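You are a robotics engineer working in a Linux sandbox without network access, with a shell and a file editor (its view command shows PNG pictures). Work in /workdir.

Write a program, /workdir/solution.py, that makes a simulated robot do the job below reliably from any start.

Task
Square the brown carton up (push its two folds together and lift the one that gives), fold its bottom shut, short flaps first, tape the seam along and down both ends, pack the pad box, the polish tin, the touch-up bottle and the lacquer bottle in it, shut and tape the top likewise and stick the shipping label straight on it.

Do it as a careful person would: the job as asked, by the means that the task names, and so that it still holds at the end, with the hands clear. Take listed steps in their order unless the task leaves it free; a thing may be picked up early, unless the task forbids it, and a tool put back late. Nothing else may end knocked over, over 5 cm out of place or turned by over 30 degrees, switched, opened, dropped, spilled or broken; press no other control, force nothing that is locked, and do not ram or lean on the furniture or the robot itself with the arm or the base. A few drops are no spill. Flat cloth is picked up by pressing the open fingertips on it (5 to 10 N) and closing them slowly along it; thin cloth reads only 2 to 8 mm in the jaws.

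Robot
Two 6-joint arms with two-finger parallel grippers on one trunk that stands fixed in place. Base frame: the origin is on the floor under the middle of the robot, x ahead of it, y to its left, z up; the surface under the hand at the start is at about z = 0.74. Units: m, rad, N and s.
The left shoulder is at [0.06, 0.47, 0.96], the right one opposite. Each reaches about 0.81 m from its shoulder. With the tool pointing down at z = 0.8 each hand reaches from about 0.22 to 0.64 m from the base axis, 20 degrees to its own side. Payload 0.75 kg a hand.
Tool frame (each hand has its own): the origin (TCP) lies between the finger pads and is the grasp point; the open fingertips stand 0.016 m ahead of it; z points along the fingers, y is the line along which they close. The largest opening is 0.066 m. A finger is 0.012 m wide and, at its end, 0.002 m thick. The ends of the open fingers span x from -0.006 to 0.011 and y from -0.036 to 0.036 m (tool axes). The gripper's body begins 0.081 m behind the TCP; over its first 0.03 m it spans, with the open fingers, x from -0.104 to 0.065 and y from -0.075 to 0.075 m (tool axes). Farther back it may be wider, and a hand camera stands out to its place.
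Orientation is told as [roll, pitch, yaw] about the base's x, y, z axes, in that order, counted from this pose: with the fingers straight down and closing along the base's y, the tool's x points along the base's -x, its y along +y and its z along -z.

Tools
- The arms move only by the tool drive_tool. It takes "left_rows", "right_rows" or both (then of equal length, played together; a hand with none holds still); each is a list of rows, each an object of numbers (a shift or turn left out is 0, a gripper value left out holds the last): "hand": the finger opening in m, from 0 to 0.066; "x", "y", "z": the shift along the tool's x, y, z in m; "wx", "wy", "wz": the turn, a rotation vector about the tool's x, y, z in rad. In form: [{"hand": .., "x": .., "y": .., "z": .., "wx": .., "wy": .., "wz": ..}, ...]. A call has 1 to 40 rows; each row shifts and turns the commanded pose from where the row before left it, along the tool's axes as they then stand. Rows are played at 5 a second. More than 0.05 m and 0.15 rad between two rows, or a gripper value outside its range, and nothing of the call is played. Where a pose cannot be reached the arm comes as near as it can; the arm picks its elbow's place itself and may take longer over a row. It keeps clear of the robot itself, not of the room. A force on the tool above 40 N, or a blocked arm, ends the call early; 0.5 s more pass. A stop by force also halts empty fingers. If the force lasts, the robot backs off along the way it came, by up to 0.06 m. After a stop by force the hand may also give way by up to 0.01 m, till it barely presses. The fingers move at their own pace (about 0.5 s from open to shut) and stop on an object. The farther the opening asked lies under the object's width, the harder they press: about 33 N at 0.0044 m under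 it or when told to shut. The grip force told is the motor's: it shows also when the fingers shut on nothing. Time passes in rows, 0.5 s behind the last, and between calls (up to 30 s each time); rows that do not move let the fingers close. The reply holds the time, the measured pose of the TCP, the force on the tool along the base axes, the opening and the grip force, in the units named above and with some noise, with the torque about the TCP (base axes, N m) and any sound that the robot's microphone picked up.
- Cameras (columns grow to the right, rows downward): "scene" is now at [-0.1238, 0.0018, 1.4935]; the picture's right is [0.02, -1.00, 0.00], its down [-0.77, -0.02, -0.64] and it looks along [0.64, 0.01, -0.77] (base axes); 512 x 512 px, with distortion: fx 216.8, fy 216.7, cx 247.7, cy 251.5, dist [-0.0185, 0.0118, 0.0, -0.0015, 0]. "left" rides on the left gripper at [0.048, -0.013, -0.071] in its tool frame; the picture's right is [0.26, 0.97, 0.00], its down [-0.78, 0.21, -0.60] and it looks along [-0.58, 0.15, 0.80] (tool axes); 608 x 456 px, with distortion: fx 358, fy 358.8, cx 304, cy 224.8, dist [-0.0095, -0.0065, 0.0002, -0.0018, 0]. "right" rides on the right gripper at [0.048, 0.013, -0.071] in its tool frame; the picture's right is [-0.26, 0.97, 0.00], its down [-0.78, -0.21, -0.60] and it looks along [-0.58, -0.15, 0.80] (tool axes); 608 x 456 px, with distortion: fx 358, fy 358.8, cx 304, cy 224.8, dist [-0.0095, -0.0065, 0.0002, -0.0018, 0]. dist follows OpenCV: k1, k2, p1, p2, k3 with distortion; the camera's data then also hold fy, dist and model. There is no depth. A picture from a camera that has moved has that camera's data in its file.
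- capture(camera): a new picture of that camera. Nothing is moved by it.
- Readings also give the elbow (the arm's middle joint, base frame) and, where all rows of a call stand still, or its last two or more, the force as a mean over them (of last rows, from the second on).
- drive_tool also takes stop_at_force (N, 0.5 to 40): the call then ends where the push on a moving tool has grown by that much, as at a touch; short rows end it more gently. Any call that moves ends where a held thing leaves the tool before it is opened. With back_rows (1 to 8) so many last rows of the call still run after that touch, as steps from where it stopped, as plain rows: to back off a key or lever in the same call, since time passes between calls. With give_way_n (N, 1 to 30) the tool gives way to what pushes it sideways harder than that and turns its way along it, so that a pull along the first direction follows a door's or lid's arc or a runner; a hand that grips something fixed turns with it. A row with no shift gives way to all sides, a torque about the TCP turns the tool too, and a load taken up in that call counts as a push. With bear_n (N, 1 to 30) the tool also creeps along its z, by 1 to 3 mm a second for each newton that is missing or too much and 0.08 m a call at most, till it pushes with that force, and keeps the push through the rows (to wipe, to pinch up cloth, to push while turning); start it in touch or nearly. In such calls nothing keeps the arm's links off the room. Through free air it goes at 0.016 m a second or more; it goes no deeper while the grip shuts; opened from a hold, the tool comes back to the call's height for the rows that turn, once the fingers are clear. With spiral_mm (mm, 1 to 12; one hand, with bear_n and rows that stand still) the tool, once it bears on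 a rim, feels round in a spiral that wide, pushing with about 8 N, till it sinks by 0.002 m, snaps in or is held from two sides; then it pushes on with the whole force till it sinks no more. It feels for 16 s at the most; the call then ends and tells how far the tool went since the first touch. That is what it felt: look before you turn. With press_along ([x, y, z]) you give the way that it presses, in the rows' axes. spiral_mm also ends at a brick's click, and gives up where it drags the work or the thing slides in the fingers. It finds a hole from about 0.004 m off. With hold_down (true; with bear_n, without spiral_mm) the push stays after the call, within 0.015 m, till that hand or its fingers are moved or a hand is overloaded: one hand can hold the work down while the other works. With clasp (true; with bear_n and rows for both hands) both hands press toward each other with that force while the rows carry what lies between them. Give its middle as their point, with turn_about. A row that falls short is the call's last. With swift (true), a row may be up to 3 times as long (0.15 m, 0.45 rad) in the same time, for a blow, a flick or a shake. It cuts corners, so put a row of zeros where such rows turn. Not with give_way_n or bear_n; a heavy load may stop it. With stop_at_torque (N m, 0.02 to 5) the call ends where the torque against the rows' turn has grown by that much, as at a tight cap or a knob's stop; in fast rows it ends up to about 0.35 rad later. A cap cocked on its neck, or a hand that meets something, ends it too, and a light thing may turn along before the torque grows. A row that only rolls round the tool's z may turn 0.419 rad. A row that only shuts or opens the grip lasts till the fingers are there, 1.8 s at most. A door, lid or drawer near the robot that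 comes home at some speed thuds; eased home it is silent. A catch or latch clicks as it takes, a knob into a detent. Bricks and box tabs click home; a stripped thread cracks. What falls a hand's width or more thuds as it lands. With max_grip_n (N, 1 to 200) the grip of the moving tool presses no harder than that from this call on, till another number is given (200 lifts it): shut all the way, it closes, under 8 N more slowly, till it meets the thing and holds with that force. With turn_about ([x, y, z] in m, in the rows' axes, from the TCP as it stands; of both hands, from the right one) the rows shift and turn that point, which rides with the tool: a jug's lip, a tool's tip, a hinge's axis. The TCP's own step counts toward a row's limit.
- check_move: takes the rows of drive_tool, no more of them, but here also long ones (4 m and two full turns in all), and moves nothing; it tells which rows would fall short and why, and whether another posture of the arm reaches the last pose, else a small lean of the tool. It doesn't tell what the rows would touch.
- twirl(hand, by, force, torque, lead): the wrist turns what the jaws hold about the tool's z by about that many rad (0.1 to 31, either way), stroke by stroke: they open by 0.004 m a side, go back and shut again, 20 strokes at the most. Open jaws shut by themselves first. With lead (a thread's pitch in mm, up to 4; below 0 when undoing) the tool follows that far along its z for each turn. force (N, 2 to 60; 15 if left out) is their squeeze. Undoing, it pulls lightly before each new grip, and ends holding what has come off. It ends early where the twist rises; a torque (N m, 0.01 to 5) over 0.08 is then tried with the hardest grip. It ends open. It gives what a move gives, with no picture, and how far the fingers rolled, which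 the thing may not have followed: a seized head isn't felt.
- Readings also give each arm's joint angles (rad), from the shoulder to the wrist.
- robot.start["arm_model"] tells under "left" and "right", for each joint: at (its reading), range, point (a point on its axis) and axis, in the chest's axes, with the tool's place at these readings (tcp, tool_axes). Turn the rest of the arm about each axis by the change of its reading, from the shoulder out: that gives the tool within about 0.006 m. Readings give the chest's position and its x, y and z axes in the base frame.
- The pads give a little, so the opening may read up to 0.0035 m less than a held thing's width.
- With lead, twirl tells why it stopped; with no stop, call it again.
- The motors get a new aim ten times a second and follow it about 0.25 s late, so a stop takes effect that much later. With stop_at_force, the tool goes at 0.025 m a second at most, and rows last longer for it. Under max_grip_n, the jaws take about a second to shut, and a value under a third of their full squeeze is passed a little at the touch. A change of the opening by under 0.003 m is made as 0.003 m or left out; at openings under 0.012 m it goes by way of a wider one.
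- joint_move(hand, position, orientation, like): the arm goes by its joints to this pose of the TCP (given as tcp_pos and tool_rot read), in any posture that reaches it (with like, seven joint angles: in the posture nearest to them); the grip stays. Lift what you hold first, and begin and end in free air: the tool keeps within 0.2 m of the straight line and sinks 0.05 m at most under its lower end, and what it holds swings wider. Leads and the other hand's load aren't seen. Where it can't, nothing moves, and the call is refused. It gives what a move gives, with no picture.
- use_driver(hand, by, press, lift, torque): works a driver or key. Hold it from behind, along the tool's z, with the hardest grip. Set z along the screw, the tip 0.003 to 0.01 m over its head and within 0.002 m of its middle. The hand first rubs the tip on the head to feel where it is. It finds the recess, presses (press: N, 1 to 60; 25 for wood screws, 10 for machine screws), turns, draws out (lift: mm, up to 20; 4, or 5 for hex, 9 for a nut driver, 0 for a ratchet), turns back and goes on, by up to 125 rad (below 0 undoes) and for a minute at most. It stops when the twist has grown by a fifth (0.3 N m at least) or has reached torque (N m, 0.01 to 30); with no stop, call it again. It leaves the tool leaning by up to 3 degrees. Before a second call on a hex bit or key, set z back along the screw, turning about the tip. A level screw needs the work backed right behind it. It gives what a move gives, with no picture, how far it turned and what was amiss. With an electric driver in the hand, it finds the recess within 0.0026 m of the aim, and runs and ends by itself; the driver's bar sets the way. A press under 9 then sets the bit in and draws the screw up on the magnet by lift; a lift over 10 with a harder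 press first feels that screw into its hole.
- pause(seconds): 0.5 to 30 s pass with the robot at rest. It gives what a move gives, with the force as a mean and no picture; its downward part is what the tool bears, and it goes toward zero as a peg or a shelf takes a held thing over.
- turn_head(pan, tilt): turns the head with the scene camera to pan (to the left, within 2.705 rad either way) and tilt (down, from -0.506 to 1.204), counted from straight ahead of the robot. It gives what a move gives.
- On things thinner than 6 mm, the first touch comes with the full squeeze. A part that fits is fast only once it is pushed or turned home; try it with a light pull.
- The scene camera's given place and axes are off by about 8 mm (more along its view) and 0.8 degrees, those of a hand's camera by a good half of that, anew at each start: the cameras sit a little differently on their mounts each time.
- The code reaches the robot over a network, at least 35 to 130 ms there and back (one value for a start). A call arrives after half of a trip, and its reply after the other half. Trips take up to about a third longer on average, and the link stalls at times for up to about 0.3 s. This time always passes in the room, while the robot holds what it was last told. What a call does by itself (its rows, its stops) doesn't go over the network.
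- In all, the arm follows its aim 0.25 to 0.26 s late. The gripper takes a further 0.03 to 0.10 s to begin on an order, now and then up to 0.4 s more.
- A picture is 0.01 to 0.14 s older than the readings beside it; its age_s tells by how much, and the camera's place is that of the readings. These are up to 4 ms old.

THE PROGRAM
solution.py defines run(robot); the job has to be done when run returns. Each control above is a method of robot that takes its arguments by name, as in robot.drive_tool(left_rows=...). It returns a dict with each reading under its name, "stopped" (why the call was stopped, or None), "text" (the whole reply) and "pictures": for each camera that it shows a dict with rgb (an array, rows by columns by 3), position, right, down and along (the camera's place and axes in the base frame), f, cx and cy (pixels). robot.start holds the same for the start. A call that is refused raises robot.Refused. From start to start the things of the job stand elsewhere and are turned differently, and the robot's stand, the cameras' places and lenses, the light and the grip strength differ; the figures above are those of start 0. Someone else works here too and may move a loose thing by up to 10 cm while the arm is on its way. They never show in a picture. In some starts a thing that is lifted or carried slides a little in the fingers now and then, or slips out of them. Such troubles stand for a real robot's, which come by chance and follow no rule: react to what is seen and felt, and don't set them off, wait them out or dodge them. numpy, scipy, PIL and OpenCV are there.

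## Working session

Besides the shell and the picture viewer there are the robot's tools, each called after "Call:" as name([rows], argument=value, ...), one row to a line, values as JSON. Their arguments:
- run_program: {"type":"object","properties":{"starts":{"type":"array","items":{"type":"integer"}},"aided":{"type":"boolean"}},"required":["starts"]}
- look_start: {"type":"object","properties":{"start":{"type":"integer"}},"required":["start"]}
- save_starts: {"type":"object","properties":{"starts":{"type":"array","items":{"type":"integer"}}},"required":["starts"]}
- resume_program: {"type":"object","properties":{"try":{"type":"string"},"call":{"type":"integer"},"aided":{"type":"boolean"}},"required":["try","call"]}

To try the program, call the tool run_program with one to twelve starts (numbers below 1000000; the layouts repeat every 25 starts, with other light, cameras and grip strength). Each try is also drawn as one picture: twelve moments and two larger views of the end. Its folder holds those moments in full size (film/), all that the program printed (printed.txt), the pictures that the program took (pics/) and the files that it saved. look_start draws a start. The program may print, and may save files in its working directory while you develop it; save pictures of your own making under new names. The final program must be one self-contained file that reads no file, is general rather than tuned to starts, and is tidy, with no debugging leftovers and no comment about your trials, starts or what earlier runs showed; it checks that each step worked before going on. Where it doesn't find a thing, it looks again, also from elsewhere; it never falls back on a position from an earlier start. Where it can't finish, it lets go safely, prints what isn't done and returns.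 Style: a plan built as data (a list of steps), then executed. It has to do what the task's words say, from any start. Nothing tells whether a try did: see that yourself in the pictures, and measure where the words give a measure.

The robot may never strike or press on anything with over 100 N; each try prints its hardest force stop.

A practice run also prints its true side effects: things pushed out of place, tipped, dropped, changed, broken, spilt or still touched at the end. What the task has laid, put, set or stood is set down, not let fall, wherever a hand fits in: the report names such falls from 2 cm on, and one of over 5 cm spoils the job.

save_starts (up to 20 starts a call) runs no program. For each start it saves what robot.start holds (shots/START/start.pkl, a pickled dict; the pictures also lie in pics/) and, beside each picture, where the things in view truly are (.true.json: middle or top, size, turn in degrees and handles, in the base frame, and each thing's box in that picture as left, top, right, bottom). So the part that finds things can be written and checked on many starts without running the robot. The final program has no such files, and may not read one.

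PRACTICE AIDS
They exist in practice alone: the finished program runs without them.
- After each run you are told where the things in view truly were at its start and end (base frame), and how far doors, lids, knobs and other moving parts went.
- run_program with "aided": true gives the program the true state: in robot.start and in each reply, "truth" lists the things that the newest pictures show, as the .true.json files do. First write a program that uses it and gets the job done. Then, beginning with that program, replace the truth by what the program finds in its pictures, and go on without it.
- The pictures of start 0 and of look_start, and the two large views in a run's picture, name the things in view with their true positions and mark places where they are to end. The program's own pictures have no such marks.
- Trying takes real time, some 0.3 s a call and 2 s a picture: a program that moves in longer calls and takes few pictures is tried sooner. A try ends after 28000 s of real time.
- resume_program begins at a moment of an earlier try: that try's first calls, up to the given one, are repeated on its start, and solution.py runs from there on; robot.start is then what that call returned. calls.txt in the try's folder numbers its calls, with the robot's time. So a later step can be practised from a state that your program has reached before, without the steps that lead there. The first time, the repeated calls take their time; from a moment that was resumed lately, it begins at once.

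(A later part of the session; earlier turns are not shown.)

```bash
cd /workdir && wc -l src/*.py dev/*.py && ls runs | tail -15
```

```text
   288 src/a_base.py
   329 src/b_drive.py
   359 src/c_see.py
   339 src/c_things.py
   186 src/d_flat.py
   218 src/e_box.py
   206 src/f_tape.py
   219 src/g_goods.py
   122 src/h_label.py
   108 src/i_plan.py
    20 dev/base0.py
   118 dev/box.py
    60 dev/cal.py
    28 dev/cal2.py
    14 dev/col.py
    12 dev/crop.py
    33 dev/dry.py
     6 dev/ed.py
     1 dev/exp.py
   177 dev/hook.py
    99 dev/hook_old.py
    46 dev/kin.py
    13 dev/lag.py
    27 dev/lay.py
     9 dev/lid.py
    15 dev/mont.py
    63 dev/mot0.py
   146 dev/mot1.py
    30 dev/off.py
    15 dev/perview.py
     4 dev/sc.py
    61 dev/sim.py
    13 dev/sq.py
    35 dev/vis0.py
    64 dev/vo.py
  3483 total
078_start9
079_start0
080_start0
081_start0
081_start10
081_start11
081_start13
081_start16
081_start17
081_start21
081_start22
081_start3
081_start5
081_start8
081_start9
```

```bash
cd /workdir && cat src/a_base.py src/b_drive.py
```

```text
"""Makes up a flat carton, tapes it, packs it and labels it, with two arms and three cameras.

Lengths are in metres and forces in newtons. Joint angles are in radians, all other angles in degrees.
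"""
import itertools
import math
from collections import namedtuple
from functools import partial

import cv2
import numpy as np
from scipy.optimize import least_squares
from scipy.spatial.transform import Rotation

SIDES = ('left', 'right')
OTHER = {'left': 'right', 'right': 'left'}
INWARD = {'left': -1.0, 'right': 1.0}       # the way along y from each arm to the robot's middle
TABLE, DECK = 0.74, 0.83                    # the heights of the table and of the robot's deck
WIDE = 0.066                                # the fingers' largest opening
ZERO = np.zeros(3)
UP = np.array([0.0, 0.0, 1.0])


class Failure(Exception):
    """A step did not do what it was meant to."""


def require(condition, complaint):
    if not condition:
        raise Failure(complaint)


# ---------------------------------------------------------------- geometry

def vec(*values):
    return np.array(values, float)


def norm(v):
    return float(np.linalg.norm(v))


def unit(v):
    return np.asarray(v, float) / norm(v)


def sin(degrees):
    return math.sin(math.radians(degrees))


def cos(degrees):
    return math.cos(math.radians(degrees))


def heading(azimuth):
    return vec(cos(azimuth), sin(azimuth), 0)


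def azimuth_of(v):
    return math.degrees(math.atan2(v[1], v[0]))


def wrap(degrees, period=360):
    return (degrees + period / 2) % period - period / 2


def rot_y(radians):
    c, s = math.cos(radians), math.sin(radians)
    return np.array([[c, 0, s], [0, 1, 0], [-s, 0, c]])


def rot_z(radians):
    c, s = math.cos(radians), math.sin(radians)
    return np.array([[c, -s, 0], [s, c, 0], [0, 0, 1]])


def yawed(degrees):
    return rot_z(math.radians(degrees))


def turn(rotation_vector):
    return cv2.Rodrigues(np.asarray(rotation_vector, float))[0]


def turn_about(axis, degrees):
    return turn(unit(axis) * math.radians(degrees))


def turn_between(first, second):
    """The rotation vector from one set of axes to another, in the first."""
    return Rotation.from_matrix(first.T @ second).as_rotvec()


def axes_from(z, x):
    z = unit(z)
    x = unit(x - z * np.dot(x, z))
    return np.c_[x, np.cross(z, x), z]


def leaning(toward, lean):
    """Tool axes with the fingers down and pointing `lean` degrees toward a level direction.

    The bulky side of the hand (its -x) faces that direction too.
    """
    return axes_from(toward * sin(lean) - UP * cos(lean), -toward * cos(lean) - UP * sin(lean))


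class Frame(namedtuple('Frame', 'p R')):
    """A place and three axes."""

    def at(self, *local):
        return self.p + self.R @ vec(*local)

    def place(self, points):
        return self.p + np.asarray(points, float) @ self.R.T

    def local(self, points):
        return (np.asarray(points, float) - self.p) @ self.R

    def __mul__(self, other):
        return Frame(self.place(other.p), self.R @ other.R)

    def moved(self, shift, angle=0.0):
        """Shifted along the base's axes and turned about the vertical."""
        return Frame(self.p + shift, yawed(angle) @ self.R)

    @property
    def is_upright(self):
        return self.R[2, 2] > 0.9

    @property
    def inverse(self):
        return Frame(self.local(ZERO), self.R.T)

    @property
    def yaw(self):
        return azimuth_of(self.R[:, 0])


def level(x, y, z, yaw):
    return Frame(vec(x, y, z), yawed(yaw))


Block = namedtuple('Block', 'frame half')


def block(frame, xs, ys, zs):
    """The block that spans these ranges along a frame's axes."""
    span = np.array([xs, ys, zs], float)
    return Block(Frame(frame.place(span.mean(1)), frame.R), np.abs(span[:, 1] - span[:, 0]) / 2)


# ---------------------------------------------------------------- the arms' build

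BASE = Frame(ZERO, np.eye(3))
HAND_DOWN = np.diag([-1.0, 1.0, -1.0])
SHOULDER = {'left': vec(0.06, 0.47, 0.96), 'right': vec(0.06, -0.47, 0.96)}
UPPER_ARM, ELBOW_OFFSET, FOREARM, HAND = math.hypot(0.3, 0.06), math.atan2(0.06, 0.3), 0.3, 0.1997
JOINT_LOW = vec(-3.054, -1.815, 0.3, -3.054, -1.8326, -3.054)     # the elbow is kept a little bent
JOINT_HIGH = vec(3.054, 1.2217, 3.1067, 3.054, 2.199, 3.054)
TIP = 0.016                                                     # the fingertips, ahead of the TCP
TIP_BACK, TIP_MIDDLE, TIP_FRONT = -0.005, 0.001, 0.008          # and their span along the tool's x

# How far a joint stays behind its aim: by friction, under the arm's weight, and under a torque.
FRICTION = vec(0.0022, 0.003, 0.006, 0.0035, 0.004, 0.0025)
FRICTION_BY_LOAD = vec(0, 0.0017, 0, 0, 0, 0)
SAG = vec(0, 0.0031, 0.0026, 0.011, 0, 0)
STIFFNESS = vec(70, 420, 360, 60, 70, 12)

Posture = namedtuple('Posture', 'tool elbow wrist pivots axes')


def posture(side, q):
    sign, shoulder = INWARD[side], SHOULDER[side]
    base = rot_z(sign * q[0])
    elbow = shoulder + base @ rot_y(q[1] + ELBOW_OFFSET)[:, 2] * UPPER_ARM
    forearm = base @ rot_y(q[1] + q[2]) @ rot_z(sign * q[3])
    wrist = elbow + forearm[:, 2] * FOREARM
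    R = forearm @ rot_y(q[4]) @ rot_z(sign * q[5])
    axes = np.array([sign * UP, base[:, 1], base[:, 1], sign * forearm[:, 2], forearm[:, 1], sign * R[:, 2]])
    pivots = np.array([shoulder, shoulder, elbow, wrist, wrist, wrist])
    return Posture(Frame(wrist + R[:, 2] * HAND, R), elbow, wrist, pivots, axes)


def joint_choices(side, tool):
    """The joint angles that put the tool there: with the wrist bent either way, or none if it is too far."""
    sign = INWARD[side]
    reach = tool.p - tool.R[:, 2] * HAND - SHOULDER[side]
    bend = (reach @ reach - UPPER_ARM ** 2 - FOREARM ** 2) / (2 * UPPER_ARM * FOREARM)
    if abs(bend) > 1:
        return []
    bend = math.acos(bend)
    swing = math.atan2(reach[1], reach[0])
    slope = math.atan2(math.hypot(*reach[:2]), reach[2])
    slope -= math.atan2(FOREARM * math.sin(bend), UPPER_ARM + FOREARM * math.cos(bend))
    M = (rot_z(swing) @ rot_y(slope + bend)).T @ tool.R
    arm = sign * swing, slope - ELBOW_OFFSET, bend + ELBOW_OFFSET
    return [vec(*arm, sign * math.atan2(way * M[1, 2], way * M[0, 2]), way * math.acos(np.clip(M[2, 2], -1, 1)),
                sign * math.atan2(way * M[2, 1], -way * M[2, 0])) for way in (1, -1)]


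def joints_near(side, tool, q):
    return min(joint_choices(side, tool), key=lambda choice: np.abs(choice - q).max(), default=None)


def leeway(q):
    """How far the joints are from their ends; below zero where they cannot be set so."""
    return -1.0 if q is None else float(min((q - JOINT_LOW).min(), (JOINT_HIGH - q).min()))


def trace(side, tools, q):
    """The joint angles for a run of tool poses, going on from q; None where the arm cannot follow."""
    track = []
    for tool in tools:
        before, q = q, joints_near(side, tool, q)
        if leeway(q) <= 0 or np.abs(q - before).max() > 1.2:
            return None
        track.append(q)
    return track


def best_start(side, tools):
    """The joint angles to begin a run of tool poses with, and the least leeway that the run then has."""
    best, best_score, best_leeway = None, -math.inf, -1.0
    for q in joint_choices(side, tools[0]):
        track = trace(side, tools, q)
        if track:
            least = min(map(leeway, track))
            score = min(least, 0.25) - 0.02 * abs(q[3])
            if score > best_score:
                best, best_score, best_leeway = q, score, least
    return best, best_leeway


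def misreading(side, read):
    """What the true joint angles exceed those read by, for a unit of each of an arm's nine errors.

    These are an angle at each joint and a shift of the whole hand.
    """
    _, _, wrist, pivots, axes = posture(side, read)
    by_arm = np.linalg.inv(np.cross(axes[:3], wrist - pivots[:3]).T)
    by_wrist = -np.linalg.solve(axes[3:] @ axes[3:].T + 0.002 * np.eye(3), axes[3:] @ axes[:3].T @ by_arm)
    return np.c_[np.eye(6), np.r_[by_arm, by_wrist]]


def joint_torques(arm_posture, point, force):
    return (np.cross(point - arm_posture.pivots, force) * arm_posture.axes).sum(1)


def weight_torques(arm_posture):
    tool, elbow, wrist, pivots, _ = arm_posture
    links = ((0.8, pivots[0] + (elbow - pivots[0]) * 0.68), (0.32, elbow + (wrist - elbow) * 0.35),
             (0.41, elbow + (wrist - elbow) * 0.8), (0.12, tool.at(0, 0, -0.155)), (0.6, tool.at(-0.015, 0, -0.095)))
    return sum(joint_torques(arm_posture, middle, -9.81 * mass * UP) * (np.arange(6) <= last)
               for last, (mass, middle) in enumerate(links, 1))


def hand_balls(opening):
    """Balls (x, y, z, radius, in tool axes) that fill out the fingers, the gripper and its cameras."""
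    finger = ((0.001, 0.002, 0.008, 0.008), (0.003, 0.005, -0.01, 0.012),
              (0.003, 0.01, -0.035, 0.018), (-0.002, 0.014, -0.065, 0.026))
    balls = [(x, way * (opening / 2 + y), z, radius) for way in (-1, 1) for x, y, z, radius in finger]
    balls += [(0, y, -0.099, 0.026) for y in (-0.056, -0.019, 0.019, 0.056)]
    balls += [(0.046, 0, -0.08, 0.026), (-0.08, 0, -0.106, 0.033), (-0.045, 0, -0.135, 0.03),
              (0, 0, -0.135, 0.04), (0, 0, -0.17, 0.038), (0, 0, -0.2, 0.042)]
    return np.array(balls)


def arm_balls(side, q, on_hand):
    """The balls of a whole arm in the base frame; `on_hand` are those that ride with the tool."""
    tool, elbow, wrist, _, _ = posture(side, q)
    shares = np.linspace(0.16, 1, 6)[:, None]
    links = np.r_[wrist + (elbow - wrist) * shares, elbow + (SHOULDER[side] - elbow) * shares[:3]]
    return np.r_[np.c_[tool.place(on_hand[:, :3]), on_hand[:, 3]], np.c_[links, np.full(len(links), 0.045)]]


def gaps_to_blocks(balls, blocks):
    """For each block, how far the nearest ball is from it."""
    middles, axes, halves = (np.array(part) for part in zip(*((b.frame.p, b.frame.R, b.half) for b in blocks)))
    over = np.abs((balls[None, :, :3] - middles[:, None]) @ axes) - halves[:, None]
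    return (np.linalg.norm(np.maximum(over, 0), axis=2) + np.minimum(over.max(2), 0) - balls[:, 3]).min(1)


def gap_between(first, second):
    apart = np.linalg.norm(first[:, None, :3] - second[None, :, :3], axis=2)
    return (apart - first[:, None, 3] - second[None, :, 3]).min()


# ---------------------------------------------------------------- moving the arms

# Where the tool is to be, how its fingers stand (None: as they are) and what it is to push with.
Way = namedtuple('Way', 'p R opening force', defaults=(None, ZERO))

# What a hand holds: the balls that fill it out, its mass and middle, and the point that it works with.
Load = namedtuple('Load', 'balls mass middle point', defaults=(0.0, ZERO, ZERO))
EMPTY = Load(np.zeros((0, 4)))

FIXTURES = [block(BASE, (0, 2), (-2, 2), (TABLE - 0.1, TABLE)),         # the table
            block(BASE, (-0.4, 0.19), (-0.62, 0.62), (0.79, DECK)),     # the robot's deck
            block(BASE, (-0.1, 0.16), (0.37, 0.57), (DECK, 0.92)),      # the arms' feet
            block(BASE, (-0.1, 0.16), (-0.57, -0.37), (DECK, 0.92)),
            block(BASE, (-0.3, -0.06), (-0.08, 0.08), (DECK, 1.6))]     # the head's post
CLEARANCE = 0.025
STRAIGHT = 0.15                 # rows cannot steer a wrist that is bent by less


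def fingertips_at(point, R, corner=TIP_MIDDLE, opening=None, force=ZERO):
    return Way(point - R @ vec(corner, 0, TIP), R, opening, force)


def raised(way, height):
    return way._replace(p=way.p + UP * height)


def rows_between(first, second, step):
    """How many rows the move from one way to another takes."""
    return max(norm(second.p - first.p) / step, norm(turn_between(first.R, second.R)) / min(0.12, 8 * step))


def ways_through(side, pose, keys):
    return [pose(side, *key) for a, b in zip(keys, keys[1:]) for key in np.linspace(a, b, 13)]


class Arm:
    """One arm: where it is meant to be, and the aim that gets its soft, misread joints there."""

    def __init__(self, side, reply):
        self.side = side
        self.errors = np.zeros(9)       # of its readings
        self.load = EMPTY
        self.opening = WIDE
        self.restart(reply)

    def restart(self, reply):
        """Takes the arm as it stands; its aim is no longer known exactly."""
        self.aim = self.read_tool(reply)
        self.q = self.true_joints(reply)
        self.slack = np.zeros(6)        # which way each joint last moved
        self.trim = np.zeros(6)
        self.force = ZERO
        self.aim_known = False

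    def read_tool(self, reply):
        R = Rotation.from_euler('xyz', reply[self.side + '_tool_rot']).as_matrix() @ HAND_DOWN
        return Frame(vec(*reply[self.side + '_tcp_pos']), R)

    def read_joints(self, reply):
        rough = np.delete(vec(*reply[self.side + '_joint angles']), 2)
        fine = joints_near(self.side, self.read_tool(reply), rough)
        return fine if fine is not None and np.abs(fine - rough).max() < 0.05 else rough

    def as_true(self, read):
        return read + misreading(self.side, read) @ self.errors

    def as_read(self, q):
        read = q - self.errors[:6]
        for _ in range(2):
            read = q - misreading(self.side, read) @ self.errors
        return read

    def true_joints(self, reply):
        return self.as_true(self.read_joints(reply))

    @property
    def way(self):
        return Way(*posture(self.side, self.q).tool)

    def balls(self, q=None, opening=None):
        on_hand = np.r_[hand_balls(self.opening if opening is None else opening), self.load.balls]
        return arm_balls(self.side, self.q if q is None else q, on_hand)

    def advance(self, q, force):
        """Goes on to the next joint angles and returns the aim for them."""
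        now = posture(self.side, q)
        weight = weight_torques(now)
        friction = FRICTION + FRICTION_BY_LOAD * np.abs(weight)
        self.slack = np.clip(self.slack + 2 * (q - self.q) / friction, -1, 1)
        self.q, self.force = q, force
        torque = joint_torques(now, now.tool.place(self.load.point), force)
        torque += joint_torques(now, now.tool.place(self.load.middle), 9.81 * self.load.mass * UP)
        lead = self.slack * friction - SAG * weight + torque / STIFFNESS + self.trim
        self.aim = posture(self.side, self.as_read(q) + lead).tool
        return self.aim


class Body:
    """Both arms, moved in true coordinates and round the things on the table."""

    def __init__(self, robot):
        self.robot = robot
        self.reply = robot.start
        self.arms = {side: Arm(side, self.reply) for side in SIDES}
        self.things = {}                # name: the blocks that it takes up
        self.sounds = []
        self.at_rest = True
        self.random = np.random.default_rng(0)

    # readings

    def tool(self, side):
        return posture(side, self.arms[side].true_joints(self.reply)).tool

    def miss(self, side):
        """From where the tool is meant to be to where it is."""
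        return self.tool(side).p - self.arms[side].way.p

    def opening(self, side):
        return self.reply[side + '_opening']

    def order(self, control, **arguments):
        """Calls one of the robot's controls; a call that is refused, stopped or falls short is a failure."""
        try:
            reply = getattr(self.robot, control)(**arguments)
        except self.robot.Refused as refusal:
            trouble = str(refusal)
        else:
            self.reply, self.at_rest = reply, control == 'pause'
            for line in reply['text'].splitlines():
                if line.startswith('heard:'):
                    self.sounds += [sound.strip() for sound in line[6:].split(',')]
            trouble = reply['stopped'] or ('out of reach' in reply['text'] and 'a hand fell short')
        if trouble:
            for arm in self.arms.values():
                arm.restart(self.reply)
            raise Failure(trouble)

    # moves that are given row by row

    def play(self, tracks, **options):
        """Plays, for each side, a list of (joint angles, opening, force)."""
        length = max(len(track) for track in tracks.values())
        rows = {side: [] for side in tracks}
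        for i in range(length):
            steps = {}
            for side, track in tracks.items():
                arm, (q, opening, force) = self.arms[side], track[min(i, len(track) - 1)]
                before = arm.aim
                after = arm.advance(q, force)
                steps[side] = before.R, after.p - before.p, turn_between(before.R, after.R), opening
            parts = 1 + int(max(max(norm(shift) / 0.048, norm(spin) / 0.145) for _, shift, spin, _ in steps.values()))
            for side, (R, shift, spin, opening) in steps.items():
                for part in range(parts):
                    values = np.r_[shift @ R @ turn(spin * part / parts), spin] / parts
                    rows[side].append(dict(zip(('x', 'y', 'z', 'wx', 'wy', 'wz'), values.tolist())))
                    if opening is not None:
                        rows[side][-1]['hand'] = self.arms[side].opening = float(opening)
        for first in range(0, len(rows[side]), 40):
            self.order('drive_tool', **{s + '_rows': r[first:first + 40] for s, r in rows.items()}, **options)

    def follow(self, ways, **options):
        """Plays, for each side, a list of ways, one a row."""
        tracks = {}
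        for side, track in ways.items():
            joints = trace(side, track, self.arms[side].q)
            require(joints, f'the {side} hand cannot reach')
            tracks[side] = [(q, way.opening, way.force) for q, way in zip(joints, track)]
        self.play(tracks, **options)

    def sweep(self, sides, pose, keys, step=0.008):
        """Moves through `pose(side, *key)` as its numbers run evenly from key to key."""
        keys = [vec(*key) for key in keys]
        between, joints = [], {side: [self.arms[side].q] for side in sides}
        for first, last in zip(keys, keys[1:]):
            count = 1
            for side in sides:
                ways = [pose(side, *key) for key in np.linspace(first, last, 13)]
                joints[side] = trace(side, ways, joints[side][-1])
                require(joints[side], f'the {side} hand cannot reach')
                count = max(count, sum(rows_between(a, b, step) for a, b in zip(ways, ways[1:])),
                            norm(ways[-1].force - ways[0].force) / 2.5,
                            12 * np.abs(np.diff(joints[side], axis=0)).max() / 0.2)
            between += list(np.linspace(first, last, math.ceil(count - 0.01) + 1)[1:])
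        self.follow({side: [pose(side, *key) for key in between] for side in sides})

    def glide(self, goals, step=0.02, **options):
        """Moves each side's tool in a straight line to its way."""
        starts = {side: self.arms[side].way._replace(force=self.arms[side].force) for side in goals}
        count = max(max(rows_between(starts[s], goals[s], step), norm(goals[s].force - starts[s].force) / 4, 1)
                    for s in goals)
        shares = np.linspace(0, 1, math.ceil(count - 0.01) + 1)[1:]
        self.follow({side: [Way(a.p + (b.p - a.p) * k, a.R @ turn(turn_between(a.R, b.R) * k), b.opening,
                                a.force + (b.force - a.force) * k) for k in shares]
                     for side, a, b in ((s, starts[s], goals[s]) for s in goals)}, **options)

    def shift(self, side, by, step=0.02):
        way = self.arms[side].way
        self.glide({side: way._replace(p=way.p + by)}, step)

    def grip(self, side, opening, **options):
        arm = self.arms[side]
        self.play({side: [(arm.q, opening, arm.force)] * 4}, **options)

    def wait(self, seconds):
        self.order('pause', seconds=seconds)

    def settle(self, *sides):
        """Works off what the joints still lack; for hands in free air."""
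        for _ in range(3):
            tracks = {}
            for side in sides:
                arm = self.arms[side]
                lack = arm.q - arm.true_joints(self.reply)
                if norm(self.miss(side)) > 0.0012 or np.abs(lack).max() > 0.012:
                    slack = np.where(np.abs(lack) > 0.002, np.sign(lack), arm.slack)
                    arm.trim = np.clip(arm.trim + lack * (slack * arm.slack > 0), -0.02, 0.02)
                    arm.slack = slack
                    tracks[side] = [(arm.q, None, arm.force)] * 2
            if not tracks:
                return
            self.play(tracks)

    # moves through free air

    def blocks(self, ignore=()):
        return FIXTURES + [b for name, blocks in self.things.items() if name not in ignore for b in blocks]

    def room(self, side, q, opening=None, ignore=()):
        """The gaps from an arm, set so, to all blocks and to the other arm."""
        balls = self.arms[side].balls(q, opening)
        return np.r_[gaps_to_blocks(balls, self.blocks(ignore)), gap_between(balls, self.arms[OTHER[side]].balls())]

    def route(self, side, goal, opening):
        """Joint angles to pass through on a free way to `goal`."""
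        start = self.arms[side].q
        ends = [(self.room(side, q, opening), posture(side, q).tool.p) for q in (start, goal)]

        def is_free(a, b):
            for q in np.linspace(a, b, 3 + int(np.abs(b - a).max() / 0.04))[1:-1]:
                place = posture(side, q).tool.p
                needed = np.minimum(*(gaps + 0.15 * norm(place - end) for gaps, end in ends)) - 0.004
                if (self.room(side, q, opening) < np.minimum(needed, CLEARANCE)).any():
                    return False
            return True

        def nearby(q, spread):
            tool = posture(side, q).tool
            moved = tool.p + UP * self.random.uniform(0, 0.2) - tool.R[:, 2] * self.random.uniform(0, 0.06)
            found = joints_near(side, Frame(moved + self.random.normal(0, spread, 3), tool.R), q)
            usable = leeway(found) > 0.03 and np.abs(found - q).max() < 1.5
            return found if usable else np.clip(q + self.random.normal(0, 4 * spread, 6), JOINT_LOW, JOINT_HIGH)

        if is_free(start, goal):
            return [goal]
        for spread in np.linspace(0.005, 0.15, 400):
            path = [start, nearby(start, spread), nearby((start + goal) / 2, spread), nearby(goal, spread), goal]
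            if all(is_free(a, b) for a, b in zip(path, path[1:])):
                for i in (2, 1, 1):
                    if i + 1 < len(path) and is_free(path[i - 1], path[i + 1]):
                        del path[i]
                return path[1:]
        raise Failure(f'no free way for the {side} arm')

    def jump(self, side, q):
        """Goes a short way by the joints. The aim is given in absolute terms, so rows count from a known pose again."""
        arm = self.arms[side]
        arm.trim = np.zeros(6)
        aim = arm.advance(q, ZERO)
        orientation = Rotation.from_matrix(aim.R @ HAND_DOWN).as_euler('xyz')
        self.order('joint_move', hand=side, position=aim.p.tolist(), orientation=orientation.tolist(),
                   like=np.insert(arm.as_read(q), 2, 0).tolist())
        arm.aim_known = True

    def anchor(self):
        for side, arm in self.arms.items():
            if not arm.aim_known:
                self.jump(side, arm.q)

    def track_to(self, side, ways, step):
        arm, way = self.arms[side], ways[0]
        goal, _ = best_start(side, ways)
        require(goal is not None, f'the {side} hand cannot reach')
        path = [arm.q] + self.route(side, goal, max(arm.opening, way.opening or 0))
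        track = []
        for a, b in zip(path, path[1:]):
            tools = [posture(side, q).tool for q in np.linspace(a, b, 11)]
            count = max(10 * max(rows_between(u, v, step) for u, v in zip(tools, tools[1:])), np.abs(b - a).max() / 0.15)
            track += [(q, way.opening, ZERO) for q in np.linspace(a, b, 2 + int(count))[1:]]
        return track

    def straight_rows(self, side, track):
        """For each row of a track, whether the wrist is straight at its start or its end."""
        bends = np.abs([self.arms[side].q[4]] + [q[4] for q, _, _ in track])
        return np.minimum(bends[1:], bends[:-1]) < STRAIGHT

    def go_together(self, tracks):
        """Whether both arms can play their tracks at the same time."""
        gaps = [gap_between(*(self.arms[s].balls(t[min(i, len(t) - 1)][0], WIDE) for s, t in tracks.items()))
                for i in range(max(map(len, tracks.values())))]
        return (min(gaps) >= min(CLEARANCE, gaps[0] - 0.004, gaps[-1] - 0.004)
                and not any(self.straight_rows(side, track).any() for side, track in tracks.items()))

    def travel(self, goals, step=0.035):
        """Takes each side's tool through free air to the first of its ways, in a posture that suits them all."""
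        self.anchor()
        for side in goals:
            self.arms[side].trim = np.zeros(6)
        if len(goals) == 2 and self.go_together(tracks := {s: self.track_to(s, ways, step) for s, ways in goals.items()}):
            self.play(tracks)
            return
        for side, ways in goals.items():
            track = self.track_to(side, ways, step)
            for straight, group in itertools.groupby(zip(self.straight_rows(side, track), track), lambda pair: pair[0]):
                rows = [row for _, row in group]
                for q, _, _ in reversed(rows[::-5]) if straight else ():
                    self.jump(side, q)
                self.play({side: rows[-1:] if straight else rows})

    def approach(self, sides, pose, *runs):
        """Travels to where these runs of keys begin."""
        keys = [key for run in runs for key in run]
        self.travel({side: ways_through(side, pose, keys) for side in sides})

    def rest(self, *sides):
        """Takes hands up and to their own side, out of the other's and the head's way."""
        self.travel({side: [Way(vec(0.3, -0.42 * INWARD[side], 1.06), HAND_DOWN)] for side in sides})
```

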